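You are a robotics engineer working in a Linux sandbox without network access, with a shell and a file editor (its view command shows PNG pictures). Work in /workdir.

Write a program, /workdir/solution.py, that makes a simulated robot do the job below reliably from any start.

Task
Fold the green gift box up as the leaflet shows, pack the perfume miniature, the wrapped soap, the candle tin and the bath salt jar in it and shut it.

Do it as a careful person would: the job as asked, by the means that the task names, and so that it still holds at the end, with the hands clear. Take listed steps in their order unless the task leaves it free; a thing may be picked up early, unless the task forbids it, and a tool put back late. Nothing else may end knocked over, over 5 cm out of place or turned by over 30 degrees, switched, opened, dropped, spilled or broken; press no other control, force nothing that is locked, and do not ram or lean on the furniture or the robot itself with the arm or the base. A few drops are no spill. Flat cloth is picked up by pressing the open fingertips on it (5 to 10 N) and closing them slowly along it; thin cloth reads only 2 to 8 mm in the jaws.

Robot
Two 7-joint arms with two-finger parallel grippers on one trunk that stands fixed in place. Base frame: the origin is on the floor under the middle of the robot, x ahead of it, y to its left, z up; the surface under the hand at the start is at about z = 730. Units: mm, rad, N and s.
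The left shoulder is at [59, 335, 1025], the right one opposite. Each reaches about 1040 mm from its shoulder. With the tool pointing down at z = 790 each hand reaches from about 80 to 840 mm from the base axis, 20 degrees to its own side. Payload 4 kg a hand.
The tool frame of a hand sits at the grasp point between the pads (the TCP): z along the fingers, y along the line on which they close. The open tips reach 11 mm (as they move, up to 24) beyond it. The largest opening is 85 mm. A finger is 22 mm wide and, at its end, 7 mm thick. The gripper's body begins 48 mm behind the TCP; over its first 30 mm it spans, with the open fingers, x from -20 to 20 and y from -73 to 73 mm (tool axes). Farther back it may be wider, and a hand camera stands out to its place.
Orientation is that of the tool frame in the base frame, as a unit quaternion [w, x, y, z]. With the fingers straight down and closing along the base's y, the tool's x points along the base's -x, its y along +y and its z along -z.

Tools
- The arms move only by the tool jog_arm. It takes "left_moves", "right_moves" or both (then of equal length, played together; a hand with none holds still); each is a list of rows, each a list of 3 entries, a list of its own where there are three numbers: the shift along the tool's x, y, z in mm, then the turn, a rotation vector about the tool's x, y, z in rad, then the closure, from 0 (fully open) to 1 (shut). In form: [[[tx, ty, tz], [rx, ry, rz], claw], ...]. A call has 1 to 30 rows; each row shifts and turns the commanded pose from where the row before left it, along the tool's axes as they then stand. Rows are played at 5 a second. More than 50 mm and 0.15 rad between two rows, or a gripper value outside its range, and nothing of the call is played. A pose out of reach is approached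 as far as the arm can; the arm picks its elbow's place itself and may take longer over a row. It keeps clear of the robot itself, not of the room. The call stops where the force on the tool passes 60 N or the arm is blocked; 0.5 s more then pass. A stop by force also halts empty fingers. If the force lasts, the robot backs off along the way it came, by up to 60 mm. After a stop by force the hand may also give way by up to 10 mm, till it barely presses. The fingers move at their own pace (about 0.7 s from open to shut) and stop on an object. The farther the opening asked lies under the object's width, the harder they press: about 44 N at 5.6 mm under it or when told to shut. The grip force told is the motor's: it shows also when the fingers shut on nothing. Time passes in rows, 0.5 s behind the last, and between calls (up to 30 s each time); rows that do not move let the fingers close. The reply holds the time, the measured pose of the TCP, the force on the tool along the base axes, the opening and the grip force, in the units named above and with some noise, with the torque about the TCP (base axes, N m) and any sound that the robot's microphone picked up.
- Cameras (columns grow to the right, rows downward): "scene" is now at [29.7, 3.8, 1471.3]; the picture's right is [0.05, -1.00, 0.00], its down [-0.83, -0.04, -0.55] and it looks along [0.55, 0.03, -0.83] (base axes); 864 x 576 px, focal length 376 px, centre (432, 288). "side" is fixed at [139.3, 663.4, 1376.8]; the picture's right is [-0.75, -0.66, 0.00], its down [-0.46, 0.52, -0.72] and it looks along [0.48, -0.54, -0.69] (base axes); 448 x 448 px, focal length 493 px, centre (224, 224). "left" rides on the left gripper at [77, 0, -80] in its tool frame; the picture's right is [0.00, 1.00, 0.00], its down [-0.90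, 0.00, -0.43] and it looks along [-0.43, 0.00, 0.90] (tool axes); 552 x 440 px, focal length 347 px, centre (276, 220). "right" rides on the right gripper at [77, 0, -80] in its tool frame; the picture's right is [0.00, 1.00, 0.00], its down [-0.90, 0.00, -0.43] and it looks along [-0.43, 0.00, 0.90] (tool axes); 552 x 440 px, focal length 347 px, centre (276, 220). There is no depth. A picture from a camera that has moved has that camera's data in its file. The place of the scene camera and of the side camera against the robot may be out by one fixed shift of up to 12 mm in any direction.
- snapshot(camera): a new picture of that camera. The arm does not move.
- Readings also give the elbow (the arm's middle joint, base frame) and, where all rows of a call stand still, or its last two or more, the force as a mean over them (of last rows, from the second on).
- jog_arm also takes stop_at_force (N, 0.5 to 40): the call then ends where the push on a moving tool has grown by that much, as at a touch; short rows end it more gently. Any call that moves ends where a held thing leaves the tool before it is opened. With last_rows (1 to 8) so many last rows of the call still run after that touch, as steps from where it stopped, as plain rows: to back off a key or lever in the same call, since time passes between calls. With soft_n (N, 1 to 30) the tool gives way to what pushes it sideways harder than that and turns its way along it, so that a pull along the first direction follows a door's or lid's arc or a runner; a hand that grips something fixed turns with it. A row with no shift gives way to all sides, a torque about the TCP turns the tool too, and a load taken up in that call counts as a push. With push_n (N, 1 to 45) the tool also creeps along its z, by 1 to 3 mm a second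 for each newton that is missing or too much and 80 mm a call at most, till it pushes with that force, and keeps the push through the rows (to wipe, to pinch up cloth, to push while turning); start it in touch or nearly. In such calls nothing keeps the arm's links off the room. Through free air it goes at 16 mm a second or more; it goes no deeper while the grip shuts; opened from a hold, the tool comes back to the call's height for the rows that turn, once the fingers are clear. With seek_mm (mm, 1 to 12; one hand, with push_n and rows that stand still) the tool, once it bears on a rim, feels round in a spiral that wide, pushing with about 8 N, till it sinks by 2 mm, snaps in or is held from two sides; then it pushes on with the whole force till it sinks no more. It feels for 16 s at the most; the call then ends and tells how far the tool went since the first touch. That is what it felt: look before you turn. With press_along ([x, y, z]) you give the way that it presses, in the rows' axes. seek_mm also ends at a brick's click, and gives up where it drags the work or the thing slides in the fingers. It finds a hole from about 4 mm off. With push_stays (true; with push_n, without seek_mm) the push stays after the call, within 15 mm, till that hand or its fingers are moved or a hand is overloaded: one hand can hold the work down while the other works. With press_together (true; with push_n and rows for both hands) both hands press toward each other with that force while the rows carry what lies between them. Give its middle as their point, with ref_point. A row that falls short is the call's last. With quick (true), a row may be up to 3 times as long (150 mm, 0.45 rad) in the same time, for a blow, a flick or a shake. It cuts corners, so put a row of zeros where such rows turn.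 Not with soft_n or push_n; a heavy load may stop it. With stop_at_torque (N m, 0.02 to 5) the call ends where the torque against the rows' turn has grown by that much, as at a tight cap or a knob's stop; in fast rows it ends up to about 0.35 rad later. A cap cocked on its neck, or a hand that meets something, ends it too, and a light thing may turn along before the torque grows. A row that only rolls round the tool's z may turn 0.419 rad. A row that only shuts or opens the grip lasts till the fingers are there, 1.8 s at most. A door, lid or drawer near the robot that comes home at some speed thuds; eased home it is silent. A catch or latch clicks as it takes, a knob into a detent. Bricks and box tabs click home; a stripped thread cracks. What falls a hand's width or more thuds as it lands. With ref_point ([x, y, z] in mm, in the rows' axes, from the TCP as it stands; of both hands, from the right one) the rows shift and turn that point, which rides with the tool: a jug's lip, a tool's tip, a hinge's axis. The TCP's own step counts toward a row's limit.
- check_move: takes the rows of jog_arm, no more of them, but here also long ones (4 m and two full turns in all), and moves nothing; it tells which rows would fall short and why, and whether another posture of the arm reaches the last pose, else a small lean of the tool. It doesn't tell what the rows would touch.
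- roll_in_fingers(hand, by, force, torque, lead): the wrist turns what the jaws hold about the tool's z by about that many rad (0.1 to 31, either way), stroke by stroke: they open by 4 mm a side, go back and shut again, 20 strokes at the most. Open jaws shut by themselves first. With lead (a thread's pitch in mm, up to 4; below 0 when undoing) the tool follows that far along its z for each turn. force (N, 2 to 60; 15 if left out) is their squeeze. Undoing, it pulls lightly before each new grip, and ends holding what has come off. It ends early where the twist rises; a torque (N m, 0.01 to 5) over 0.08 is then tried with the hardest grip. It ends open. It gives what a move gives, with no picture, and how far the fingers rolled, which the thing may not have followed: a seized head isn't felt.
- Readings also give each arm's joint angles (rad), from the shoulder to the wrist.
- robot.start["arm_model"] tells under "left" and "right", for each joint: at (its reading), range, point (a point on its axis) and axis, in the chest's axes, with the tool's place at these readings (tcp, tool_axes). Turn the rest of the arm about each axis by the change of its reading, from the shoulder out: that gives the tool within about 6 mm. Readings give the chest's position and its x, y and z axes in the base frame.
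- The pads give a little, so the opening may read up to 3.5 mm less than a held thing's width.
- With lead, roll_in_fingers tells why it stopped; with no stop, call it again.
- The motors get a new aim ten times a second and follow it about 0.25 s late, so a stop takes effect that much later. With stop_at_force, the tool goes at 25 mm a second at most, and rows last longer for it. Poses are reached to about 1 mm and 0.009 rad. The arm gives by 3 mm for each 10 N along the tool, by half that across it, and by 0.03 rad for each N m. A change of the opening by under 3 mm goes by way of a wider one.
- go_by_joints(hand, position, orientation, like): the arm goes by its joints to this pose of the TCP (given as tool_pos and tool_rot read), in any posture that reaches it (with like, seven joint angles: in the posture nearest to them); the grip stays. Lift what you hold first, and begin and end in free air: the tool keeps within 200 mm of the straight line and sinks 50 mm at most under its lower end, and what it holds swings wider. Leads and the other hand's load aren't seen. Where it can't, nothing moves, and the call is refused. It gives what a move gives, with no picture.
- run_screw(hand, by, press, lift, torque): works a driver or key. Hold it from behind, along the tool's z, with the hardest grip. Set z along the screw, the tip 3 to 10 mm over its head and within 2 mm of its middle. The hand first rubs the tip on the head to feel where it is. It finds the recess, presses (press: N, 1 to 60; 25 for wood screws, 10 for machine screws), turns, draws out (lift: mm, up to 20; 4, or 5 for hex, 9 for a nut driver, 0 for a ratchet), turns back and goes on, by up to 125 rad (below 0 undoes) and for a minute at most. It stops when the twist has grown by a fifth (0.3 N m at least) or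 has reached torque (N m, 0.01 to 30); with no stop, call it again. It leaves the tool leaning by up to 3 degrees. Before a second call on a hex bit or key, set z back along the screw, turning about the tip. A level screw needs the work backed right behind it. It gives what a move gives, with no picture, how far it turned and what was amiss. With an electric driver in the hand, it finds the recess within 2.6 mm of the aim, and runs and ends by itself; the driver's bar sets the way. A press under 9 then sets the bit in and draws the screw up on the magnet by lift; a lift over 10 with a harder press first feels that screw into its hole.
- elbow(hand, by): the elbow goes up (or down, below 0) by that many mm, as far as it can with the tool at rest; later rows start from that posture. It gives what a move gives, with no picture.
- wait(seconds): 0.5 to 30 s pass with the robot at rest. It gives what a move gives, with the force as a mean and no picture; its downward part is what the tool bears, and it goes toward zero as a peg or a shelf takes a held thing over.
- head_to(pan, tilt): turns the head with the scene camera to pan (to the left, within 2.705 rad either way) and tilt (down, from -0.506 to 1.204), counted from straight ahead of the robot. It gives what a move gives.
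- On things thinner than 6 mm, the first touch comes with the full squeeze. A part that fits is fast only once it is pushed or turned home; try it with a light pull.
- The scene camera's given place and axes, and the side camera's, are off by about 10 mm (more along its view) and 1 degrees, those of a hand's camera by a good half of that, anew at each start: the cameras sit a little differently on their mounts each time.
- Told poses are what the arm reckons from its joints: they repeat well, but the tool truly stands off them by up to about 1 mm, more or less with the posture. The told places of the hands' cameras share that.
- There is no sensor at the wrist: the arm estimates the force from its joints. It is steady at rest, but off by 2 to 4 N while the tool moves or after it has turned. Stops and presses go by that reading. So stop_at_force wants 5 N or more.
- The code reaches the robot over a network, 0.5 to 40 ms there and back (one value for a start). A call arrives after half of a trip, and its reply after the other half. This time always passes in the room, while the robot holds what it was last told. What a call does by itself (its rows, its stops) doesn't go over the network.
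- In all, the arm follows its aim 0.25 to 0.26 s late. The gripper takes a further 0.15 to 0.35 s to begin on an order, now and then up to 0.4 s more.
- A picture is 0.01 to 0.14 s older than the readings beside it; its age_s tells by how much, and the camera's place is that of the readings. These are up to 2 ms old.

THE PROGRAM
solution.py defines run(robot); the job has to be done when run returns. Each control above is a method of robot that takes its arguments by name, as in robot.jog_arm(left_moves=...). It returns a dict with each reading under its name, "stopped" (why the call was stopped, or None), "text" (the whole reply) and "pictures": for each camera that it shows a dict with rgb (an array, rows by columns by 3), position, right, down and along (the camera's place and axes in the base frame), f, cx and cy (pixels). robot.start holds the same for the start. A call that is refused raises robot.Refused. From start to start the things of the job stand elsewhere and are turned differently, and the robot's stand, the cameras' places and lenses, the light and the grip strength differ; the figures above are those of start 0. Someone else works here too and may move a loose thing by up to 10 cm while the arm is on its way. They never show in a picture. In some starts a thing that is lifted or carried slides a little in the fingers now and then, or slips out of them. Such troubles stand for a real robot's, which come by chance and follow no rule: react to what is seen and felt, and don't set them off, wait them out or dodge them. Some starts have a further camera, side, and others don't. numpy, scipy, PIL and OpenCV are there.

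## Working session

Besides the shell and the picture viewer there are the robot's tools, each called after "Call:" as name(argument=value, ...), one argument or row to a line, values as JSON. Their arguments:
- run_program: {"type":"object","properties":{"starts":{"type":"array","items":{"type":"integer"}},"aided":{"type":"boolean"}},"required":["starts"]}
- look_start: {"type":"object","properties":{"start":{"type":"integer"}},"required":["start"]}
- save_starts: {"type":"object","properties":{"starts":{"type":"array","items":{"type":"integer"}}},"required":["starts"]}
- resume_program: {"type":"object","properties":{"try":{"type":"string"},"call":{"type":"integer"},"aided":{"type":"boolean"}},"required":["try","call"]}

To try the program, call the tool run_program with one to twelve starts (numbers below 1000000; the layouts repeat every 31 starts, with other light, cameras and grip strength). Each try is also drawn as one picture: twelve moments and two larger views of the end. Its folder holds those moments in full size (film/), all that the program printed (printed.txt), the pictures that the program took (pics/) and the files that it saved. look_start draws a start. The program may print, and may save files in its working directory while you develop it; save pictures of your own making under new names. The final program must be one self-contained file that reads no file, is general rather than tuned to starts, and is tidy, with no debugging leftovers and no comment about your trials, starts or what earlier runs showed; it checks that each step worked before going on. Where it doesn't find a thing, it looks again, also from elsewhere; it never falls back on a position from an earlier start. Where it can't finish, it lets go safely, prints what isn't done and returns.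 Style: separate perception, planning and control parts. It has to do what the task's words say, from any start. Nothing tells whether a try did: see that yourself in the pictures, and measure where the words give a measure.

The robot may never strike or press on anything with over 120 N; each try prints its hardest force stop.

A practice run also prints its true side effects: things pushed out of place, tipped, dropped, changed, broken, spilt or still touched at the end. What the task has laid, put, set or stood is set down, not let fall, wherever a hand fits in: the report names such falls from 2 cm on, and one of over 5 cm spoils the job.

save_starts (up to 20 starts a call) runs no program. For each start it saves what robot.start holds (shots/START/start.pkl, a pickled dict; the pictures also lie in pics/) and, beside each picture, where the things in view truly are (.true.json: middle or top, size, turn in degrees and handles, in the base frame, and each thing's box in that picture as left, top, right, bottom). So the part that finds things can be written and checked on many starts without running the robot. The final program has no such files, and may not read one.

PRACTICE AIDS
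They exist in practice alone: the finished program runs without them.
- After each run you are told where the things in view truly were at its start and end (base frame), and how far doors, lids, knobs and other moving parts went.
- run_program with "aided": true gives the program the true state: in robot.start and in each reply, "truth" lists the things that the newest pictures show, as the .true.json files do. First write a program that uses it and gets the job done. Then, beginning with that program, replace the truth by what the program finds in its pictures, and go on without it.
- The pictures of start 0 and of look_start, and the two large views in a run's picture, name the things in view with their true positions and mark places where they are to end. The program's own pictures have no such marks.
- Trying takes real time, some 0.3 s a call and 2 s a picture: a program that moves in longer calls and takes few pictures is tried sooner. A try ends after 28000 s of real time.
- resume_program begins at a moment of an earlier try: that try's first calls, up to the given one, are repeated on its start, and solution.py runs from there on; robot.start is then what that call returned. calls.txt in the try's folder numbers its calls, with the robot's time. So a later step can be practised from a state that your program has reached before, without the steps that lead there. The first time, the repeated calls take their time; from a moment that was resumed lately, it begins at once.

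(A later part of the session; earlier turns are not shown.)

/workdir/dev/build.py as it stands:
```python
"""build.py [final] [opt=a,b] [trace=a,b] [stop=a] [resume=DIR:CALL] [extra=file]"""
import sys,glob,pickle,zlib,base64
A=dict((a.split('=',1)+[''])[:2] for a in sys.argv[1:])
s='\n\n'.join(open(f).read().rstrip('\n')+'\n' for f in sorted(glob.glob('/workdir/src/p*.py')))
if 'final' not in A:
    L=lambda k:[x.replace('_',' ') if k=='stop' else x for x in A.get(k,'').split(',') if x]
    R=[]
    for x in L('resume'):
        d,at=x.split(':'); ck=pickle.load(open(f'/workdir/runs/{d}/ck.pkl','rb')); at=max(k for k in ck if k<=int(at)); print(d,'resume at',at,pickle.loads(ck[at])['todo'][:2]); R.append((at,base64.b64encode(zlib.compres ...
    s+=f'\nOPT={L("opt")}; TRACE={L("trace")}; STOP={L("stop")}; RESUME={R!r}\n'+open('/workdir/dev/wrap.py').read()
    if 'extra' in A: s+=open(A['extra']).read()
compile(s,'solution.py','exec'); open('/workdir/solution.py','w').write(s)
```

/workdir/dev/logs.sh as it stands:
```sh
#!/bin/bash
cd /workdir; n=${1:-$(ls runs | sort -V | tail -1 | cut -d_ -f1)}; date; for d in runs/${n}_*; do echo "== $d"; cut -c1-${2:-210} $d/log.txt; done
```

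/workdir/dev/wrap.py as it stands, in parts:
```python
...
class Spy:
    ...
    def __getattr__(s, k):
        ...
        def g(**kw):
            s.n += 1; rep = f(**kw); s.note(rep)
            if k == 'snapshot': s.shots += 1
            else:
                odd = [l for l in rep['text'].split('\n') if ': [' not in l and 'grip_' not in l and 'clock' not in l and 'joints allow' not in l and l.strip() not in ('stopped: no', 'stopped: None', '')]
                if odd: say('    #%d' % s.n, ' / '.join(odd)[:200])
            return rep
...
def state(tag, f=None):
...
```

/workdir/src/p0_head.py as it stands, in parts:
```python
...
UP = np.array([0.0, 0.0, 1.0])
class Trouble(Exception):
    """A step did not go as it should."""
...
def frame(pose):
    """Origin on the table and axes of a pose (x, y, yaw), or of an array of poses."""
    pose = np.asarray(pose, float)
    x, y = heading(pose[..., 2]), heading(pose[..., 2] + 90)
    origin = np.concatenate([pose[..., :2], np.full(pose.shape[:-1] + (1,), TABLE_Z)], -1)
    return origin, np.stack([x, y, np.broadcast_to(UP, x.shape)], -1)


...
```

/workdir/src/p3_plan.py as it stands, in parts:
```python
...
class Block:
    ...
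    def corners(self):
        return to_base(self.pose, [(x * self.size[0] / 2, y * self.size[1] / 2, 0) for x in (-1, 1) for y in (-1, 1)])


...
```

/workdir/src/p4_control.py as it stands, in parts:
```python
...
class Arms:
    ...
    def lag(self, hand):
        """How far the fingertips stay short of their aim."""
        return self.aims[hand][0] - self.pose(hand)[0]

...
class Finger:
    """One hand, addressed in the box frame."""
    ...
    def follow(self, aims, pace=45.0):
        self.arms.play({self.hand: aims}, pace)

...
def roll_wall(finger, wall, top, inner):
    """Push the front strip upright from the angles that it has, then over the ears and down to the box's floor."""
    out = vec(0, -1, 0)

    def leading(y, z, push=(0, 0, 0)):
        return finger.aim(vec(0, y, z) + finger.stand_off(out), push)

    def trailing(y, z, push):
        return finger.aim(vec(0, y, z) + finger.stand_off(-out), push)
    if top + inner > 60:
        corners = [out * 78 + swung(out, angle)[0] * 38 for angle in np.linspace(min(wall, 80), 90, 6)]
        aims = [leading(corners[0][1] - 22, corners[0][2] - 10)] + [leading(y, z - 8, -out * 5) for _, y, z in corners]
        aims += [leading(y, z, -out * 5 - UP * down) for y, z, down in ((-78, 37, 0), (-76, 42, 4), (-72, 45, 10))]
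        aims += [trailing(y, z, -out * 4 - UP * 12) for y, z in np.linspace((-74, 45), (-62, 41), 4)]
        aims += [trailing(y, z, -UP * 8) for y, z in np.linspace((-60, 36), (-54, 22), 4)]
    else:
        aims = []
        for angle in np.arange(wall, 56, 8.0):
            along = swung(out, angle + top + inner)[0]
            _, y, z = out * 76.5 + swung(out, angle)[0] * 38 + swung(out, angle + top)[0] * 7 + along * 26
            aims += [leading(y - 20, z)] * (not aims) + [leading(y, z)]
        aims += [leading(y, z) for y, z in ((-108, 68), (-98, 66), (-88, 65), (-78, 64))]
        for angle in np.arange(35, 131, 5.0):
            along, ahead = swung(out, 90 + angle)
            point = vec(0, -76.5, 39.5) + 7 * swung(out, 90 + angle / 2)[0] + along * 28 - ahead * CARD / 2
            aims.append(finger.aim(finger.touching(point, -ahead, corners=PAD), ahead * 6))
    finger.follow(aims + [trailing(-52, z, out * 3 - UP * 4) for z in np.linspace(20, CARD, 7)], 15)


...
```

Call:
resume_program(
  try="057_start12",
  call=207,
  aided=true,
)

```text
start 12: the program ran to its end; ended at 450 s after 88 calls; force stops 0; side effects: none; picture: runs/058_start12/film.png
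truly, at the start (base frame, mm): green gift box middle [619.0, 81.0, 731.0], turned -37.0 degrees; perfume miniature middle [343.0, -163.0, 749.0], turned -14.0 degrees; green gift box inside top [620.0, 83.0, 733.0], turned -37.0 degrees; wrapped soap middle [424.0, -184.0, 749.0], turned -10.0 degrees; candle tin middle [318.0, -260.0, 750.0], turned -14.0 degrees; bath salt jar middle [399.0, -281.0, 751.0], turned -14.0 degrees; green gift box left side middle [526.0, 151.0, 731.0], turned to 0.0 degrees (shut 90.0, open 0.0); goods board middle [372.0, -220.0, 734.0], turned -14.0 degrees; green gift box left front ear middle [469.0, 73.0, 731.0], turned to 0.0 degrees (shut 90.0, open 0.0); green gift box left back ear middle [584.0, 226.0, 731.0], turned to 0.0 degrees (shut 90.0, open 0.0); green gift box front wall middle [561.0, 5.0, 731.0], turned to -0.0 degrees (shut 90.0, open 0.0); green gift box back wall middle [676.0, 158.0, 731.0], turned to -0.0 degrees (shut 90.0, open 0.0); green gift box wall top middle [548.0, -13.0, 731.0], turned to -0.0 degrees (shut 90.0, open 0.0); green gift box inner wall middle [535.0, -31.0, 731.0], turned to 0.0 degrees (shut 90.0, open 0.0); green gift box left lid wing middle [647.0, 296.0, 731.0], turned to 0.0 degrees (shut 90.0, open 0.0); green gift box lid middle [731.0, 230.0, 731.0], turned to 0.0 degrees (shut 90.0, open 0.0)
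truly, at the end (base frame, mm): green gift box middle [545.0, 102.0, 732.0], turned 6.0 degrees; perfume miniature middle [343.0, -163.0, 749.0], turned -14.0 degrees; green gift box inside top [545.0, 104.0, 733.0], turned 6.0 degrees; wrapped soap middle [424.0, -184.0, 749.0], turned -10.0 degrees; candle tin middle [318.0, -260.0, 750.0], turned -14.0 degrees; bath salt jar middle [399.0, -281.0, 751.0], turned -14.0 degrees; green gift box left lid wing middle [419.0, 279.0, 732.0], turned to 0.0 degrees (shut 90.0, open 0.0); green gift box lid flap middle [516.0, 373.0, 731.0], turned to -0.0 degrees (shut 90.0, open 0.0); goods board middle [372.0, -220.0, 734.0], turned -14.0 degrees; green gift box lid middle [525.0, 287.0, 732.0], turned to -0.0 degrees (shut 90.0, open 0.0); green gift box left back ear middle [462.0, 165.0, 752.0], turned to 94.2 degrees (shut 90.0, open 0.0); green gift box back wall middle [535.0, 197.0, 732.0], turned to -0.0 degrees (shut 90.0, open 0.0); green gift box right lid wing middle [631.0, 301.0, 732.0], turned to 0.0 degrees (shut 90.0, open 0.0); green gift box left side middle [448.0, 92.0, 751.0], turned to 86.6 degrees (shut 90.0, open 0.0); green gift box right back ear middle [613.0, 182.0, 752.0], turned to 92.4 degrees (shut 90.0, open 0.0)
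truly, parts that move: green gift box left side turns from 90 (shut) to 0 (open) degrees: 0 at the start, 0 to 159.6 on the way, 86.6 at the end; green gift box left front ear turns from 90 (shut) to 0 (open) degrees: 0 at the start, -75.5 to 155.2 on the way, 84.8 at the end; green gift box left back ear turns from 90 (shut) to 0 (open) degrees: 0 at the start, -75.5 to 163.7 on the way, 94.2 at the end; green gift box front wall turns from 90 (shut) to 0 (open) degrees: -0 at the start, -0 to 91.8 on the way, 53.2 at the end; green gift box back wall turns from 90 (shut) to 0 (open) degrees: -0 at the start, -0.3 to 0.5 on the way, -0 at the end; green gift box wall top turns from 90 (shut) to 0 (open) degrees: -0 at the start, -0 to 98.3 on the way, 50.8 at the end; green gift box inner wall turns from 90 (shut) to 0 (open) degrees: 0 at the start, 0 to 107 on the way, 56.2 at the end; green gift box left lid wing turns from 90 (shut) to 0 (open) degrees: 0 at the start, 0 to 0 on the way, 0 at the end
Giving up: the inner wall has not come down. Not done: front wall, tabs, left wing, right wing, flap, goods, lid
```

```bash
cd /workdir && dev/logs.sh
```

```text
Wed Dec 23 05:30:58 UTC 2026
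== runs/058_start12
@208
#208 t296 SLIDE left [607, 70, -36] -> [547, -9, 3]
#221 t324 FRONT WALL cost 0.4 box [547, -13, 2]: r [0, -180] cam-90 lean0@-90; l [0, 52] cam135 lean27@90
  roll_wall  t343 FW92 WT52 IW57 |l 1.4,63.4,5.8 F2,-17,-29 |r 7.4,-70.8,11.1 F-1,31,-21
  !! #235 t347 the inner wall has not come down
  trouble    t347 FW73 WT52 IW57 |l 1.4,73.6,5.7 F4,-4,-41 |r 1.2,-72.0,6.7 F0,1,-0
  push_tabs  t347 FW73 WT52 IW57 |l 1.4,73.6,5.7 F4,-4,-41 |r 1.2,-72.0,6.7 F0,1,-0
  look4 slr LOST err [ -0.6 -39.   -1.1] FW52/53 WT56/52 IW61/57 4.2s
 #242 find_box
 #243 inspect front wall
  look5 rsrs  err [-0.  -0.2  0. ] FW52/53 WT52/52 IW57/57 0.3s
@250
#250 t370 FRONT WALL cost 0.4 box [547, 26, 4]: r [0, -180] cam-90 lean0@-90; l [0, 52] cam135 lean27@90
  roll_wall  t387 FW92 WT51 IW57 |l 1.6,63.1,5.8 F1,-17,-29 |r 8.3,-71.2,11.2 F-1,31,-21
  !! #263 t392 the inner wall has not come down
  trouble    t392 FW74 WT51 IW57 |l 1.7,72.8,5.6 F3,-2,-42 |r 1.0,-72.4,7.5 F1,0,-1
  push_tabs  t392 FW74 WT51 IW57 |l 1.7,72.8,5.6 F3,-2,-42 |r 1.0,-72.4,7.5 F1,0,-1
  look8 slr LOST err [ -1.2 -39.   -1.4] FW52/53 WT52/51 IW57/57 4.2s
 #270 find_box
 #271 inspect front wall
  look9 rsrs  err [-0.4 -0.  -0.1] FW53/53 WT51/51 IW57/57 0.3s
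@278
#278 t419 FRONT WALL cost 0.4 box [546, 64, 4]: r [0, -180] cam-90 lean0@-90; l [0, 52] cam135 lean27@90
  roll_wall  t437 FW92 WT51 IW56 |l 1.0,61.8,5.8 F1,-15,-28 |r 8.1,-69.5,10.5 F-1,28,-19
  !! #291 t441 the inner wall has not come down
  trouble    t441 FW73 WT51 IW56 |l 0.8,70.8,5.7 F3,-1,-42 |r 2.1,-72.4,6.8 F0,1,-1
  push_tabs  t441 FW73 WT51 IW56 |l 0.8,70.8,5.7 F3,-1,-42 |r 2.1,-72.4,6.8 F0,1,-1
PRINT Giving up: the inner wall has not come down. Not done: front wall, tabs, left wing, right wing, flap, goods, lid
END #295 t450 real 392 cpu 27 Ls87 Rs87 Lfe85 Rfe85 Lbe94 Rbe92 FW53 WT51 IW56 todo ['front wall', 'tabs', 'left wing']
```

```bash
cd /workdir && python3 - <<'E'
s=open('src/p4_control.py').read()
a=s.index("        aims = [leading(corners[0][1] - 22"); b=s.index("        aims += [trailing(y, z, -UP * 8)")
s=s[:a]+'''        finger.follow([leading(corners[0][1] - 22, corners[0][2] - 10)] + [leading(y, z - 8) for _, y, z in corners], 15)
        finger.follow([leading(y, z) for y, z in ((-75, 36), (-73, 41), (-71, 43.5), (-66, 43), (-60, 41))], 2)
        if finger.arms.lag(finger.hand) @ frame(finger.box.pose)[1] @ out < -9:
            raise Trouble("the finger did not get over the front wall")
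        aims = [trailing(y, z, -out * 4 - UP * 12) for y, z in np.linspace((-70, 44), (-62, 41), 3)]
'''+s[b:]
open('src/p4_control.py','w').write(s)
E
echo "TRIES=2" > dev/x1.py; python3 dev/build.py opt=ck trace=roll_wall,push_tabs,press_wall resume=058_start12:250,049_start1:182,057_start7:204 stop=left_wing
```

```text
058_start12 resume at 250 ['front wall', 'tabs']
049_start1 resume at 182 ['front wall', 'tabs']
057_start7 resume at 204 ['front wall', 'tabs']
```

Call:
resume_program(
  try="058_start12",
  call=43,
  aided=true,
)

```text
start 12: the program ran to its end; ended at 188 s after 63 calls; force stops 1, the hardest at 65 N; side effects: none; picture: runs/059_start12/film.png
truly, at the start (base frame, mm): green gift box middle [619.0, 81.0, 731.0], turned -37.0 degrees; perfume miniature middle [343.0, -163.0, 749.0], turned -14.0 degrees; green gift box inside top [620.0, 83.0, 733.0], turned -37.0 degrees; wrapped soap middle [424.0, -184.0, 749.0], turned -10.0 degrees; candle tin middle [318.0, -260.0, 750.0], turned -14.0 degrees; bath salt jar middle [399.0, -281.0, 751.0], turned -14.0 degrees; green gift box left side middle [526.0, 151.0, 731.0], turned to 0.0 degrees (shut 90.0, open 0.0); goods board middle [372.0, -220.0, 734.0], turned -14.0 degrees; green gift box left front ear middle [469.0, 73.0, 731.0], turned to 0.0 degrees (shut 90.0, open 0.0); green gift box left back ear middle [584.0, 226.0, 731.0], turned to 0.0 degrees (shut 90.0, open 0.0); green gift box front wall middle [561.0, 5.0, 731.0], turned to -0.0 degrees (shut 90.0, open 0.0); green gift box back wall middle [676.0, 158.0, 731.0], turned to -0.0 degrees (shut 90.0, open 0.0); green gift box wall top middle [548.0, -13.0, 731.0], turned to -0.0 degrees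 (shut 90.0, open 0.0); green gift box inner wall middle [535.0, -31.0, 731.0], turned to 0.0 degrees (shut 90.0, open 0.0); green gift box left lid wing middle [647.0, 296.0, 731.0], turned to 0.0 degrees (shut 90.0, open 0.0); green gift box lid middle [731.0, 230.0, 731.0], turned to 0.0 degrees (shut 90.0, open 0.0)
truly, at the end (base frame, mm): green gift box middle [600.0, 118.0, 731.0], turned -43.0 degrees; perfume miniature middle [343.0, -163.0, 749.0], turned -14.0 degrees; green gift box inside top [601.0, 120.0, 733.0], turned -43.0 degrees; wrapped soap middle [424.0, -184.0, 749.0], turned -10.0 degrees; candle tin middle [318.0, -260.0, 750.0], turned -14.0 degrees; bath salt jar middle [399.0, -281.0, 751.0], turned -14.0 degrees; goods board middle [372.0, -220.0, 734.0], turned -14.0 degrees; green gift box left back ear middle [578.0, 261.0, 748.0], turned to -38.5 degrees (shut 90.0, open 0.0); green gift box left side middle [527.0, 186.0, 750.0], turned to 81.8 degrees (shut 90.0, open 0.0); green gift box left front ear middle [454.0, 128.0, 748.0], turned to -37.2 degrees (shut 90.0, open 0.0); green gift box left lid wing middle [650.0, 329.0, 732.0], turned to 0.0 degrees (shut 90.0, open 0.0)
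truly, parts that move: green gift box left side turns from 90 (shut) to 0 (open) degrees: 0 at the start, 0 to 159.6 on the way, 81.8 at the end; green gift box left front ear turns from 90 (shut) to 0 (open) degrees: 0 at the start, -75.5 to 0 on the way, -37.2 at the end; green gift box left back ear turns from 90 (shut) to 0 (open) degrees: 0 at the start, -75.5 to 0.1 on the way, -38.5 at the end; green gift box front wall turns from 90 (shut) to 0 (open) degrees: -0 at the start, -0 to 0.6 on the way, 0.6 at the end; green gift box back wall turns from 90 (shut) to 0 (open) degrees: -0 at the start, -0 to 0.3 on the way, 0.3 at the end; green gift box wall top turns from 90 (shut) to 0 (open) degrees: -0 at the start, -0 to -0 on the way, -0 at the end; green gift box inner wall turns from 90 (shut) to 0 (open) degrees: 0 at the start, 0 to 0 on the way, -0 at the end; green gift box left lid wing turns from 90 (shut) to 0 (open) degrees: 0 at the start, 0 to 0 on the way, 0 at the end
Giving up: the box is not where it was expected. Not done: front wall, tabs, left wing, right wing, flap, goods, lid
```

```bash
cd /workdir && dev/logs.sh; sed -n '1,3p;205,210p;248,252p' runs/058_start12/calls.txt
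```

```text
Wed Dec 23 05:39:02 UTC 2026
== runs/059_start12
@205
#205 t87 FRONT WALL cost 1.4 box [590, 62, -124]: r [0, -180] cam-90 lean14@-0; l [-35, 45] cam135 lean14@-180
  !! #207 t96 the left hand did not arrive
  trouble    t96 FW0 WT-0 IW-0 |l -68.5,-39.0,27.8 F36,91,84 |r -42.2,-227.7,8.7 F150,51,175
    #208 stops so far: 1, the hardest at 65 N / stopped in row 14 (left hand): the force on the tool passed its limit at 65 N (the readings are from after the stop); the commanded pose is now the measured one
  !! #208 t99 stopped in row 14 (left hand): the force on the tool passed its limit at 65 N (the readings are from after the stop); the commanded pose is now the measured one
  trouble    t99 FW1 WT-0 IW-0 |l -95.0,-80.8,4.0 F0,0,0 |r -80.5,-266.4,-70.7 F0,0,0
    #209 stops so far: 1, the hardest at 65 N
    #210 stops so far: 1, the hardest at 65 N
  look0 slr LOST err [ -9.1 -55.2 -81.2] Ls91/82 Rs89/0 Lfe87/-37 Rfe86/0 Lbe96/-38 Rbe92/0 FW52/1 WT56/-0 IW60/-0 4.5s
    #214 stops so far: 1, the hardest at 65 N
 #214 find_box
 #215 inspect front wall
    #216 stops so far: 1, the hardest at 65 N
    #219 stops so far: 1, the hardest at 65 N
  look1 lsls  err [11.2 31.7  2.9] Ls91/82 Rs89/0 Lfe87/-37 Rfe86/0 Lbe96/-38 Rbe92/0 FW60/1 WT50/-0 IW59/-0 5.9s
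    #222 stops so far: 1, the hardest at 65 N
@222
#222 t127 SLIDE left [611, 149, -40] -> [631, -70, 9]
    #223 stops so far: 1, the hardest at 65 N
  look2 sl LOST err [11.2 31.7  2.9] Ls91/82 Rs89/0 Lfe87/-37 Rfe86/0 Lbe96/-38 Rbe92/0 FW60/1 WT50/-0 IW59/-0 0.4s
  !! #225 t136 the box is not where it was expected
  trouble    t136 FW1 WT-0 IW-0 |l -96.0,0.7,104.7 F0,0,0
    #226 stops so far: 1, the hardest at 65 N
    #227 stops so far: 1, the hardest at 65 N
  look3 slr LOST err [11.2 31.7  2.9] Ls91/82 Rs89/0 Lfe87/-37 Rfe86/0 Lbe96/-38 Rbe92/0 FW60/1 WT50/-0 IW59/-0 0.6s
    #231 stops so far: 1, the hardest at 65 N
 #231 find_box
 #232 inspect floor
    #233 stops so far: 1, the hardest at 65 N
    #236 stops so far: 1, the hardest at 65 N
  look4 lsls LOST err [11.9 30.8  3.3] Ls91/82 Rs89/0 Lfe87/-37 Rfe86/0 Lbe96/-38 Rbe92/0 FW60/1 WT50/-0 IW59/-0 0.8s
  !! #238 t152 the box is not where it was expected
  trouble    t152 FW1 WT-0 IW-0 |l 4.0,25.8,113.2 F0,0,0
    #239 stops so far: 1, the hardest at 65 N
    #240 stops so far: 1, the hardest at 65 N
  look5 slr LOST err [11.9 30.8  3.3] Ls91/82 Rs89/0 Lfe87/-37 Rfe86/0 Lbe96/-38 Rbe92/0 FW60/1 WT50/-0 IW59/-0 0.6s
    #244 stops so far: 1, the hardest at 65 N
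 #244 find_box
 #245 inspect floor
    #246 stops so far: 1, the hardest at 65 N
    #249 stops so far: 1, the hardest at 65 N
  look6 lsls LOST err [11.9 30.7  3.3] Ls91/82 Rs89/0 Lfe87/-37 Rfe86/0 Lbe96/-38 Rbe92/0 FW60/1 WT50/-0 IW59/-0 0.8s
  !! #251 t167 the box is not where it was expected
  trouble    t167 FW1 WT-0 IW-0 |l 4.0,26.6,114.5 F0,0,0
    #252 stops so far: 1, the hardest at 65 N
    #253 stops so far: 1, the hardest at 65 N
  look7 slr LOST err [11.9 30.7  3.3] Ls91/82 Rs89/0 Lfe87/-37 Rfe86/0 Lbe96/-38 Rbe92/0 FW60/1 WT50/-0 IW59/-0 0.6s
    #257 stops so far: 1, the hardest at 65 N
 #257 find_box
 #258 inspect floor
    #259 stops so far: 1, the hardest at 65 N
    #262 stops so far: 1, the hardest at 65 N
  look8 lsls LOST err [11.9 30.7  3.3] Ls91/82 Rs89/0 Lfe87/-37 Rfe86/0 Lbe96/-38 Rbe92/0 FW60/1 WT50/-0 IW59/-0 0.7s
  !! #264 t182 the box is not where it was expected
  trouble    t182 FW1 WT-0 IW-0 |l 4.1,25.4,114.5 F0,0,0
PRINT Giving up: the box is not where it was expected. Not done: front wall, tabs, left wing, right wing, flap, goods, lid
    #265 stops so far: 1, the hardest at 65 N
    #266 stops so far: 1, the hardest at 65 N
    #267 stops so far: 1, the hardest at 65 N
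END #267 t188 real 176 cpu 30 Ls82 Lfe-37 Lbe-38 todo ['front wall', 'tabs', 'left wing']
1 9.4 s go_by_joints
2 11.1 s jog_arm
3 16.4 s go_by_joints
205 290.7 s snapshot
206 290.7 s snapshot
207 291.9 s wait
208 296.2 s wait
209 310.6 s jog_arm
210 311.9 s jog_arm
248 369.1 s snapshot
249 369.1 s snapshot
250 370.4 s wait
251 376.4 s jog_arm
252 376.4 s snapshot
```

```bash
cd /workdir && sed -i "s/and 'joints allow' not in l/and 'joints allow' not in l and 'stops so far' not in l/" dev/wrap.py && python3 dev/build.py opt=ck trace=roll_wall,push_tabs,press_wall resume=058_start12:250,049_start1:182,057_start7:204 stop=left_wing extra=dev/x1.py
```

```text
058_start12 resume at 250 ['front wall', 'tabs']
049_start1 resume at 182 ['front wall', 'tabs']
057_start7 resume at 204 ['front wall', 'tabs']
```

Call:
resume_program(
  try="058_start12",
  call=250,
  aided=true,
)

```text
start 12: the program ran to its end; ended at 401 s after 17 calls; force stops 0; side effects: none; picture: runs/060_start12/film.png
truly, at the start (base frame, mm): green gift box middle [619.0, 81.0, 731.0], turned -37.0 degrees; perfume miniature middle [343.0, -163.0, 749.0], turned -14.0 degrees; green gift box inside top [620.0, 83.0, 733.0], turned -37.0 degrees; wrapped soap middle [424.0, -184.0, 749.0], turned -10.0 degrees; candle tin middle [318.0, -260.0, 750.0], turned -14.0 degrees; bath salt jar middle [399.0, -281.0, 751.0], turned -14.0 degrees; green gift box left side middle [526.0, 151.0, 731.0], turned to 0.0 degrees (shut 90.0, open 0.0); goods board middle [372.0, -220.0, 734.0], turned -14.0 degrees; green gift box left front ear middle [469.0, 73.0, 731.0], turned to 0.0 degrees (shut 90.0, open 0.0); green gift box left back ear middle [584.0, 226.0, 731.0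], turned to 0.0 degrees (shut 90.0, open 0.0); green gift box front wall middle [561.0, 5.0, 731.0], turned to -0.0 degrees (shut 90.0, open 0.0); green gift box back wall middle [676.0, 158.0, 731.0], turned to -0.0 degrees (shut 90.0, open 0.0); green gift box wall top middle [548.0, -13.0, 731.0], turned to -0.0 degrees (shut 90.0, open 0.0); green gift box inner wall middle [535.0, -31.0, 731.0], turned to 0.0 degrees (shut 90.0, open 0.0); green gift box left lid wing middle [647.0, 296.0, 731.0], turned to 0.0 degrees (shut 90.0, open 0.0); green gift box lid middle [731.0, 230.0, 731.0], turned to 0.0 degrees (shut 90.0, open 0.0)
truly, at the end (base frame, mm): green gift box middle [547.0, 48.0, 732.0], turned 4.0 degrees; perfume miniature middle [343.0, -163.0, 749.0], turned -14.0 degrees; green gift box inside top [547.0, 50.0, 733.0], turned 4.0 degrees; wrapped soap middle [424.0, -184.0, 749.0], turned -10.0 degrees; candle tin middle [318.0, -260.0, 750.0], turned -14.0 degrees; bath salt jar middle [399.0, -281.0, 751.0], turned -14.0 degrees; goods board middle [372.0, -220.0, 734.0], turned -14.0 degrees; green gift box left lid wing middle [426.0, 228.0, 732.0], turned to 0.0 degrees (shut 90.0, open 0.0); green gift box lid flap middle [526.0, 320.0, 731.0], turned to -0.0 degrees (shut 90.0, open 0.0); green gift box lid middle [532.0, 234.0, 732.0], turned to -0.0 degrees (shut 90.0, open 0.0); green gift box left back ear middle [466.0, 114.0, 751.0], turned to 94.2 degrees (shut 90.0, open 0.0); green gift box back wall middle [539.0, 144.0, 732.0], turned to -0.0 degrees (shut 90.0, open 0.0); green gift box right lid wing middle [638.0, 244.0, 732.0], turned to 0.0 degrees (shut 90.0, open 0.0); green gift box left side middle [450.0, 41.0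, 751.0], turned to 87.5 degrees (shut 90.0, open 0.0)
truly, parts that move: green gift box left side turns from 90 (shut) to 0 (open) degrees: 0 at the start, 0 to 89.9 on the way, 87.5 at the end; green gift box left front ear turns from 90 (shut) to 0 (open) degrees: 0 at the start, 0 to 112.8 on the way, 85 at the end; green gift box left back ear turns from 90 (shut) to 0 (open) degrees: 0 at the start, 0 to 94.3 on the way, 94.2 at the end; green gift box front wall turns from 90 (shut) to 0 (open) degrees: -0 at the start, -0 to 91.8 on the way, 53 at the end; green gift box back wall turns from 90 (shut) to 0 (open) degrees: -0 at the start, -0.3 to 2 on the way, -0 at the end; green gift box wall top turns from 90 (shut) to 0 (open) degrees: -0 at the start, -0 to 55.8 on the way, 51.8 at the end; green gift box inner wall turns from 90 (shut) to 0 (open) degrees: 0 at the start, 0 to 61.2 on the way, 57.2 at the end; green gift box left lid wing turns from 90 (shut) to 0 (open) degrees: 0 at the start, 0 to 0 on the way, 0 at the end
Giving up: the finger did not get over the front wall. Not done: front wall, tabs, left wing, right wing, flap, goods, lid
```

```bash
cd /workdir && dev/logs.sh
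```

```text
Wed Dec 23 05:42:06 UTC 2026
== runs/060_start12
@251
#251 t374 FRONT WALL cost 0.4 box [547, 26, 4]: r [0, -180] cam-90 lean0@-90; l [0, 52] cam135 lean27@90
  !! #263 t391 the finger did not get over the front wall
  trouble    t391 FW92 WT52 IW57 tilt2 |l 0.8,53.5,6.4 F-1,-4,-27 |r 1.8,-84.1,40.1 F-0,15,-1
  roll_wall  t391 FW92 WT52 IW57 tilt2 |l 0.8,53.5,6.4 F-1,-4,-27 |r 1.8,-84.1,40.1 F-0,15,-1
PRINT Giving up: the finger did not get over the front wall. Not done: front wall, tabs, left wing, right wing, flap, goods, lid
END #267 t401 real 50 cpu 4 Ls88 Rs88 Lfe85 Rfe85 Lbe94 Rbe92 FW53 WT52 IW57 todo ['front wall', 'tabs', 'left wing']
```

```bash
cd /workdir && sed -i "s/((-75, 36), (-73, 41), (-71, 43.5), (-66, 43), (-60, 41))\], 2)/((-77, 36), (-76, 42), (-74.5, 45), (-71, 46), (-66, 44), (-60, 41))], 1.5)/" src/p4_control.py && cat > dev/x2.py <<'E'
TRIES=1
_f=Finger.follow
def follow(s,aims,pace=45.0):
    if pace==1.5:
        for a in aims: _f(s,[a],pace); state('cam')
    else: _f(s,aims,pace)
Finger.follow=follow
E
python3 dev/build.py opt=ck trace=roll_wall,push_tabs,press_wall resume=058_start12:250,049_start1:182,057_start7:204 stop=left_wing extra=dev/x2.py
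```

```text
058_start12 resume at 250 ['front wall', 'tabs']
049_start1 resume at 182 ['front wall', 'tabs']
057_start7 resume at 204 ['front wall', 'tabs']
```

Call:
resume_program(
  try="058_start12",
  call=250,
  aided=true,
)

```text
start 12: the program ran to its end; ended at 416 s after 27 calls; force stops 0; side effects: none; picture: runs/061_start12/film.png
truly, at the start (base frame, mm): green gift box middle [619.0, 81.0, 731.0], turned -37.0 degrees; perfume miniature middle [343.0, -163.0, 749.0], turned -14.0 degrees; green gift box inside top [620.0, 83.0, 733.0], turned -37.0 degrees; wrapped soap middle [424.0, -184.0, 749.0], turned -10.0 degrees; candle tin middle [318.0, -260.0, 750.0], turned -14.0 degrees; bath salt jar middle [399.0, -281.0, 751.0], turned -14.0 degrees; green gift box left side middle [526.0, 151.0, 731.0], turned to 0.0 degrees (shut 90.0, open 0.0); goods board middle [372.0, -220.0, 734.0], turned -14.0 degrees; green gift box left front ear middle [469.0, 73.0, 731.0], turned to 0.0 degrees (shut 90.0, open 0.0); green gift box left back ear middle [584.0, 226.0, 731.0], turned to 0.0 degrees (shut 90.0, open 0.0); green gift box front wall middle [561.0, 5.0, 731.0], turned to -0.0 degrees (shut 90.0, open 0.0); green gift box back wall middle [676.0, 158.0, 731.0], turned to -0.0 degrees (shut 90.0, open 0.0); green gift box wall top middle [548.0, -13.0, 731.0], turned to -0.0 degrees (shut 90.0, open 0.0); green gift box inner wall middle [535.0, -31.0, 731.0], turned to 0.0 degrees (shut 90.0, open 0.0); green gift box left lid wing middle [647.0, 296.0, 731.0], turned to 0.0 degrees (shut 90.0, open 0.0); green gift box lid middle [731.0, 230.0, 731.0], turned to 0.0 degrees (shut 90.0, open 0.0)
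truly, at the end (base frame, mm): green gift box middle [548.0, 16.0, 731.0], turned 4.0 degrees; perfume miniature middle [343.0, -163.0, 749.0], turned -14.0 degrees; green gift box inside top [548.0, 18.0, 733.0], turned 4.0 degrees; wrapped soap middle [424.0, -184.0, 749.0], turned -10.0 degrees; candle tin middle [318.0, -260.0, 750.0], turned -14.0 degrees; bath salt jar middle [399.0, -281.0, 751.0], turned -14.0 degrees; goods board middle [372.0, -220.0, 734.0], turned -14.0 degrees; green gift box lid flap middle [530.0, 288.0, 732.0], turned to -0.0 degrees (shut 90.0, open 0.0); green gift box left lid wing middle [430.0, 197.0, 732.0], turned to 0.0 degrees (shut 90.0, open 0.0); green gift box lid middle [536.0, 202.0, 732.0], turned to -0.1 degrees (shut 90.0, open 0.0); green gift box left back ear middle [469.0, 82.0, 751.0], turned to 94.2 degrees (shut 90.0, open 0.0); green gift box left front ear middle [480.0, -64.0, 751.0], turned to 84.7 degrees (shut 90.0, open 0.0); green gift box back wall middle [542.0, 112.0, 732.0], turned to 0.1 degrees (shut 90.0, open 0.0); green gift box right lid wing middle [641.0, 212.0, 732.0], turned to 0.0 degrees (shut 90.0, open 0.0); green gift box wall top middle [556.0, -89.0, 760.0], turned to 44.0 degrees (shut 90.0, open 0.0); green gift box inner wall middle [555.0, -77.0, 777.0], turned to 48.5 degrees (shut 90.0, open 0.0)
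truly, parts that move: green gift box left side turns from 90 (shut) to 0 (open) degrees: 0 at the start, 0 to 92.6 on the way, 89.2 at the end; green gift box left front ear turns from 90 (shut) to 0 (open) degrees: 0 at the start, 0 to 103.5 on the way, 84.7 at the end; green gift box left back ear turns from 90 (shut) to 0 (open) degrees: 0 at the start, 0 to 94.3 on the way, 94.2 at the end; green gift box front wall turns from 90 (shut) to 0 (open) degrees: -0 at the start, -0 to 89.8 on the way, 41.1 at the end; green gift box back wall turns from 90 (shut) to 0 (open) degrees: -0 at the start, -0 to 0.3 on the way, 0.1 at the end; green gift box wall top turns from 90 (shut) to 0 (open) degrees: -0 at the start, -0 to 59.2 on the way, 44 at the end; green gift box inner wall turns from 90 (shut) to 0 (open) degrees: 0 at the start, 0 to 98.5 on the way, 48.5 at the end; green gift box left lid wing turns from 90 (shut) to 0 (open) degrees: 0 at the start, 0 to 0 on the way, 0 at the end
Giving up: the inner wall has not come down. Not done: front wall, tabs, left wing, right wing, flap, goods, lid
```

```bash
cd /workdir && dev/logs.sh
```

```text
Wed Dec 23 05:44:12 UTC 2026
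== runs/061_start12
@251
#251 t374 FRONT WALL cost 0.4 box [547, 26, 4]: r [0, -180] cam-90 lean0@-90; l [0, 52] cam135 lean27@90
  cam        t389 FW90 WT52 IW57 |l 0.3,52.4,5.7 F-2,-2,-25 |r -0.5,-88.8,34.8 F0,1,1
  cam        t391 FW89 WT52 IW57 |l 0.3,52.4,5.7 F-2,-2,-25 |r -0.0,-86.7,42.2 F0,0,-0
  cam        t392 FW60 WT53 IW57 |l 0.3,52.4,5.7 F-2,-2,-25 |r -1.0,-83.8,45.5 F2,-1,-1
  cam        t393 FW55 WT55 IW58 |l 0.3,52.4,5.7 F-2,-2,-25 |r -0.0,-80.7,46.2 F-0,-1,-0
  cam        t394 FW55 WT57 IW60 |l 0.3,52.4,5.7 F-2,-2,-25 |r -0.1,-75.8,44.3 F0,-1,-0
  cam        t396 FW57 WT59 IW63 |l 0.2,52.4,5.7 F-2,-2,-25 |r -0.4,-70.1,41.4 F1,-0,-1
  roll_wall  t399 FW82 WT30 IW96 |l 0.3,52.4,5.8 F-2,-2,-25 |r 3.9,-36.9,29.5 F8,-1,-44
  !! #273 t406 the inner wall has not come down
  trouble    t406 FW26 WT43 IW51 |l 0.4,53.1,6.0 F-0,10,-38 |r 3.3,-81.8,28.8 F-0,0,0
  push_tabs  t406 FW26 WT43 IW51 |l 0.4,53.1,6.0 F-0,10,-38 |r 3.3,-81.8,28.8 F-0,0,0
PRINT Giving up: the inner wall has not come down. Not done: front wall, tabs, left wing, right wing, flap, goods, lid
END #277 t416 real 74 cpu 4 Ls89 Rs89 Lfe85 Rfe85 Lbe94 Rbe92 FW41 WT44 IW48 todo ['front wall', 'tabs', 'left wing']
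```

```bash
cd /workdir && sed -i "s/((-77, 36), (-76, 42), (-74.5, 45), (-71, 46), (-66, 44), (-60, 41))\], 1.5)/((-78, 36), (-76.5, 42.5), (-72, 42.5), (-66, 42), (-60, 40), (-54, 39))], 1.5)/" src/p4_control.py && grep -n "trailing(y, z, -out \* 4" src/p4_control.py && python3 dev/build.py opt=ck trace=roll_wall,push_tabs,press_wall resume=058_start12:250,049_start1:182,057_start7:204 stop=left_wing extra=dev/x2.py
```

```text
297:        aims = [trailing(y, z, -out * 4 - UP * 12) for y, z in np.linspace((-70, 44), (-62, 41), 3)]
058_start12 resume at 250 ['front wall', 'tabs']
049_start1 resume at 182 ['front wall', 'tabs']
057_start7 resume at 204 ['front wall', 'tabs']
```

Call:
resume_program(
  try="058_start12",
  call=250,
  aided=true,
)

```text
start 12: the program ran to its end; ended at 437 s after 46 calls; force stops 0; side effects: none; picture: runs/062_start12/film.png
truly, at the start (base frame, mm): green gift box middle [619.0, 81.0, 731.0], turned -37.0 degrees; perfume miniature middle [343.0, -163.0, 749.0], turned -14.0 degrees; green gift box inside top [620.0, 83.0, 733.0], turned -37.0 degrees; wrapped soap middle [424.0, -184.0, 749.0], turned -10.0 degrees; candle tin middle [318.0, -260.0, 750.0], turned -14.0 degrees; bath salt jar middle [399.0, -281.0, 751.0], turned -14.0 degrees; green gift box left side middle [526.0, 151.0, 731.0], turned to 0.0 degrees (shut 90.0, open 0.0); goods board middle [372.0, -220.0, 734.0], turned -14.0 degrees; green gift box left front ear middle [469.0, 73.0, 731.0], turned to 0.0 degrees (shut 90.0, open 0.0); green gift box left back ear middle [584.0, 226.0, 731.0], turned to 0.0 degrees (shut 90.0, open 0.0); green gift box front wall middle [561.0, 5.0, 731.0], turned to -0.0 degrees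 (shut 90.0, open 0.0); green gift box back wall middle [676.0, 158.0, 731.0], turned to -0.0 degrees (shut 90.0, open 0.0); green gift box wall top middle [548.0, -13.0, 731.0], turned to -0.0 degrees (shut 90.0, open 0.0); green gift box inner wall middle [535.0, -31.0, 731.0], turned to 0.0 degrees (shut 90.0, open 0.0); green gift box left lid wing middle [647.0, 296.0, 731.0], turned to 0.0 degrees (shut 90.0, open 0.0); green gift box lid middle [731.0, 230.0, 731.0], turned to 0.0 degrees (shut 90.0, open 0.0)
truly, at the end (base frame, mm): green gift box middle [548.0, 25.0, 731.0], turned 4.0 degrees; perfume miniature middle [343.0, -163.0, 749.0], turned -14.0 degrees; green gift box inside top [548.0, 27.0, 733.0], turned 4.0 degrees; wrapped soap middle [424.0, -184.0, 749.0], turned -10.0 degrees; candle tin middle [318.0, -260.0, 750.0], turned -14.0 degrees; bath salt jar middle [399.0, -281.0, 751.0], turned -14.0 degrees; goods board middle [372.0, -220.0, 734.0], turned -14.0 degrees; green gift box left lid wing middle [428.0, 205.0, 732.0], turned to 0.0 degrees (shut 90.0, open 0.0); green gift box lid flap middle [528.0, 297.0, 732.0], turned to -0.0 degrees (shut 90.0, open 0.0); green gift box lid middle [535.0, 211.0, 732.0], turned to -0.1 degrees (shut 90.0, open 0.0); green gift box left back ear middle [468.0, 91.0, 750.0], turned to 94.2 degrees (shut 90.0, open 0.0); green gift box back wall middle [541.0, 120.0, 732.0], turned to 0.1 degrees (shut 90.0, open 0.0); green gift box right lid wing middle [640.0, 221.0, 732.0], turned to 0.0 degrees (shut 90.0, open 0.0); green gift box left front ear middle [481.0, -55.0, 751.0], turned to 86.5 degrees (shut 90.0, open 0.0)
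truly, parts that move: green gift box left side turns from 90 (shut) to 0 (open) degrees: 0 at the start, 0 to 92.1 on the way, 89.6 at the end; green gift box left front ear turns from 90 (shut) to 0 (open) degrees: 0 at the start, 0 to 89.8 on the way, 86.5 at the end; green gift box left back ear turns from 90 (shut) to 0 (open) degrees: 0 at the start, 0 to 94.3 on the way, 94.2 at the end; green gift box front wall turns from 90 (shut) to 0 (open) degrees: -0 at the start, -0 to 90.1 on the way, 52.2 at the end; green gift box back wall turns from 90 (shut) to 0 (open) degrees: -0 at the start, -0 to 0.3 on the way, 0.1 at the end; green gift box wall top turns from 90 (shut) to 0 (open) degrees: -0 at the start, -0 to 59.3 on the way, 53.1 at the end; green gift box inner wall turns from 90 (shut) to 0 (open) degrees: 0 at the start, 0 to 99.2 on the way, 61.2 at the end; green gift box left lid wing turns from 90 (shut) to 0 (open) degrees: 0 at the start, 0 to 0 on the way, 0 at the end
Giving up: the front wall stands at only 52 degrees. Not done: front wall, tabs, left wing, right wing, flap, goods, lid
```

```bash
cd /workdir && dev/logs.sh
```

```text
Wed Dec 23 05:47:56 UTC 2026
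== runs/062_start12
@251
#251 t375 FRONT WALL cost 0.4 box [547, 26, 4]: r [0, -180] cam-90 lean0@-90; l [0, 52] cam135 lean27@90
  cam        t390 FW89 WT52 IW57 |l 0.4,51.5,5.8 F-2,-1,-25 |r -0.0,-89.8,36.0 F0,1,-0
  cam        t391 FW85 WT52 IW57 |l 0.4,51.5,5.8 F-2,-1,-25 |r 0.1,-87.3,44.0 F1,1,-3
  cam        t392 FW90 WT53 IW57 |l 0.4,51.5,5.8 F-2,-1,-25 |r 0.2,-83.9,43.9 F1,2,-3
  cam        t394 FW60 WT58 IW59 |l 0.4,51.5,5.8 F-2,-1,-25 |r -0.4,-76.3,43.0 F1,-0,-2
  cam        t395 FW58 WT59 IW62 |l 0.4,51.5,5.8 F-2,-1,-25 |r 0.2,-70.9,41.1 F0,1,-2
  cam        t397 FW61 WT59 IW62 |l 0.4,51.5,5.8 F-2,-1,-25 |r -0.1,-65.6,41.1 F1,2,-4
  roll_wall  t400 FW82 WT47 IW91 |l 0.1,50.9,5.9 F-2,-0,-25 |r -2.6,-38.9,2.9 F3,-5,-4
  push_tabs  t409 FW53 WT53 IW61 |l 0.4,49.5,6.0 F-1,13,-37 |r -1.6,-36.0,4.1 F0,1,-1
  press_wall t414 FW52 WT53 IW73 |l 0.1,50.2,6.1 F-1,12,-38 |r 0.8,-71.9,40.0 F-2,-2,-20
  look2 srl  err [ 0.  -0.2  0.2] FW53/52 WT53/53 IW60/61 4.7s
 #287 inspect front wall
  look3 rsrs  err [0.5 0.2 0.2] FW52/52 WT50/53 IW64/61 0.3s
  !! #293 t432 the front wall stands at only 52 degrees
  trouble    t432 FW52 WT53 IW61 |r 14.8,-67.6,129.7 F0,0,0
PRINT Giving up: the front wall stands at only 52 degrees. Not done: front wall, tabs, left wing, right wing, flap, goods, lid
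END #296 t437 real 135 cpu 11 Ls90 Rs90 Lfe86 Rfe87 Lbe94 Rbe92 FW52 WT53 IW61 todo ['front wall', 'tabs', 'left wing']
```

```bash
cd /workdir && python3 - <<'E'
s=open('src/p4_control.py').read()
s=s.replace("((-78, 36), (-76.5, 42.5), (-72, 42.5), (-66, 42), (-60, 40), (-54, 39))], 1.5)","((-78, 36), (-76.5, 42), (-72, 42), (-69, 40), (-65, 37), (-48, 36))], 1.5)")
open('src/p4_control.py','w').write(s)
E
python3 dev/build.py opt=ck trace=roll_wall,push_tabs,press_wall resume=058_start12:250,049_start1:182,057_start7:204 stop=left_wing extra=dev/x2.py
```

```text
058_start12 resume at 250 ['front wall', 'tabs']
049_start1 resume at 182 ['front wall', 'tabs']
057_start7 resume at 204 ['front wall', 'tabs']
```

Call:
resume_program(
  try="058_start12",
  call=250,
  aided=true,
)

```text
start 12: the program ran to its end; ended at 420 s after 38 calls; force stops 0; side effects: none; picture: runs/063_start12/film.png
truly, at the start (base frame, mm): green gift box middle [619.0, 81.0, 731.0], turned -37.0 degrees; perfume miniature middle [343.0, -163.0, 749.0], turned -14.0 degrees; green gift box inside top [620.0, 83.0, 733.0], turned -37.0 degrees; wrapped soap middle [424.0, -184.0, 749.0], turned -10.0 degrees; candle tin middle [318.0, -260.0, 750.0], turned -14.0 degrees; bath salt jar middle [399.0, -281.0, 751.0], turned -14.0 degrees; green gift box left side middle [526.0, 151.0, 731.0], turned to 0.0 degrees (shut 90.0, open 0.0); goods board middle [372.0, -220.0, 734.0], turned -14.0 degrees; green gift box left front ear middle [469.0, 73.0, 731.0], turned to 0.0 degrees (shut 90.0, open 0.0); green gift box left back ear middle [584.0, 226.0, 731.0], turned to 0.0 degrees (shut 90.0, open 0.0); green gift box front wall middle [561.0, 5.0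, 731.0], turned to -0.0 degrees (shut 90.0, open 0.0); green gift box back wall middle [676.0, 158.0, 731.0], turned to -0.0 degrees (shut 90.0, open 0.0); green gift box wall top middle [548.0, -13.0, 731.0], turned to -0.0 degrees (shut 90.0, open 0.0); green gift box inner wall middle [535.0, -31.0, 731.0], turned to 0.0 degrees (shut 90.0, open 0.0); green gift box left lid wing middle [647.0, 296.0, 731.0], turned to 0.0 degrees (shut 90.0, open 0.0); green gift box lid middle [731.0, 230.0, 731.0], turned to 0.0 degrees (shut 90.0, open 0.0)
truly, at the end (base frame, mm): green gift box middle [547.0, 26.0, 731.0], turned 4.0 degrees; perfume miniature middle [343.0, -163.0, 749.0], turned -14.0 degrees; green gift box inside top [547.0, 28.0, 733.0], turned 4.0 degrees; wrapped soap middle [424.0, -184.0, 749.0], turned -10.0 degrees; candle tin middle [318.0, -260.0, 750.0], turned -14.0 degrees; bath salt jar middle [399.0, -281.0, 751.0], turned -14.0 degrees; green gift box wall top middle [552.0, -47.0, 770.0], turned to 87.2 degrees (shut 90.0, open 0.0); green gift box inner wall middle [552.0, -43.0, 751.0], turned to 91.7 degrees (shut 90.0, open 0.0); green gift box front wall middle [552.0, -51.0, 751.0], turned to 89.2 degrees (shut 90.0, open 0.0); green gift box left back ear middle [467.0, 93.0, 750.0], turned to 94.2 degrees (shut 90.0, open 0.0); green gift box back wall middle [541.0, 122.0, 732.0], turned to 0.0 degrees (shut 90.0, open 0.0); green gift box right front ear middle [625.0, -42.0, 751.0], turned to 89.5 degrees (shut 90.0, open 0.0); green gift box right back ear middle [617.0, 103.0, 750.0], turned to 92.5 degrees (shut 90.0, open 0.0); green gift box left front ear middle [479.0, -52.0, 751.0], turned to 89.5 degrees (shut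 90.0, open 0.0); green gift box left side middle [451.0, 20.0, 751.0], turned to 89.6 degrees (shut 90.0, open 0.0); green gift box right side middle [643.0, 32.0, 751.0], turned to 89.6 degrees (shut 90.0, open 0.0)
truly, parts that move: green gift box left side turns from 90 (shut) to 0 (open) degrees: 0 at the start, 0 to 89.6 on the way, 89.6 at the end; green gift box left front ear turns from 90 (shut) to 0 (open) degrees: 0 at the start, 0 to 90.3 on the way, 89.5 at the end; green gift box left back ear turns from 90 (shut) to 0 (open) degrees: 0 at the start, 0 to 94.3 on the way, 94.2 at the end; green gift box front wall turns from 90 (shut) to 0 (open) degrees: -0 at the start, -0 to 90.8 on the way, 89.2 at the end; green gift box back wall turns from 90 (shut) to 0 (open) degrees: -0 at the start, -0 to 0.3 on the way, 0 at the end; green gift box wall top turns from 90 (shut) to 0 (open) degrees: -0 at the start, -0 to 87.2 on the way, 87.2 at the end; green gift box inner wall turns from 90 (shut) to 0 (open) degrees: 0 at the start, 0 to 108.7 on the way, 91.7 at the end; green gift box left lid wing turns from 90 (shut) to 0 (open) degrees: 0 at the start, 0 to 0 on the way, 0 at the end
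```

```bash
cd /workdir && dev/logs.sh
```

```text
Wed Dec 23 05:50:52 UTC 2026
== runs/063_start12
@251
#251 t375 FRONT WALL cost 0.4 box [547, 26, 4]: r [0, -180] cam-90 lean0@-90; l [0, 52] cam135 lean27@90
  cam        t389 FW89 WT52 IW57 |l -0.0,51.7,5.9 F-1,-2,-25 |r -0.2,-89.2,36.0 F0,1,-0
  cam        t391 FW87 WT52 IW57 |l -0.0,51.7,5.9 F-1,-2,-25 |r 0.1,-87.2,43.3 F1,0,-2
  cam        t392 FW91 WT54 IW57 |l -0.0,51.7,5.9 F-1,-2,-25 |r 0.2,-84.0,42.8 F0,2,-2
  cam        t393 FW91 WT64 IW57 |l 0.0,51.8,5.9 F-1,-2,-25 |r 0.5,-82.2,43.1 F2,4,-6
  cam        t394 FW91 WT75 IW57 |l 0.0,51.8,5.9 F-1,-2,-25 |r 1.2,-75.9,42.1 F1,1,-8
  cam        t397 FW91 WT79 IW57 |l -0.1,51.8,5.9 F-1,-2,-26 |r 2.6,-60.8,41.7 F-0,4,-9
  roll_wall  t400 FW87 WT72 IW86 |l -0.1,51.8,5.9 F-1,-2,-26 |r -0.8,-43.9,2.8 F2,0,-5
  push_tabs  t411 FW89 WT78 IW101 |l -0.9,50.0,6.1 F-0,13,-38 |r -0.3,-52.6,4.0 F0,-1,-0
    #281 heard: click, click
  press_wall t415 FW89 WT87 IW92 |l -0.6,51.3,6.0 F0,12,-38 |r 0.9,-71.6,40.8 F-2,-2,-21
  look2 srl  err [-0.6  0.5 -0.3] FW88/89 WT91/87 IW90/92 0.2s
@288
END #288 t420 real 106 cpu 5 Ls90 Rs90 Lfe90 Rfe90 Lbe94 Rbe92 FW89 WT87 IW92 todo ['left wing', 'right wing', 'flap']
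```

```bash
cd /workdir && python3 dev/build.py opt=ck trace=push_tabs,pin_lid
```

```text
(no output)
```

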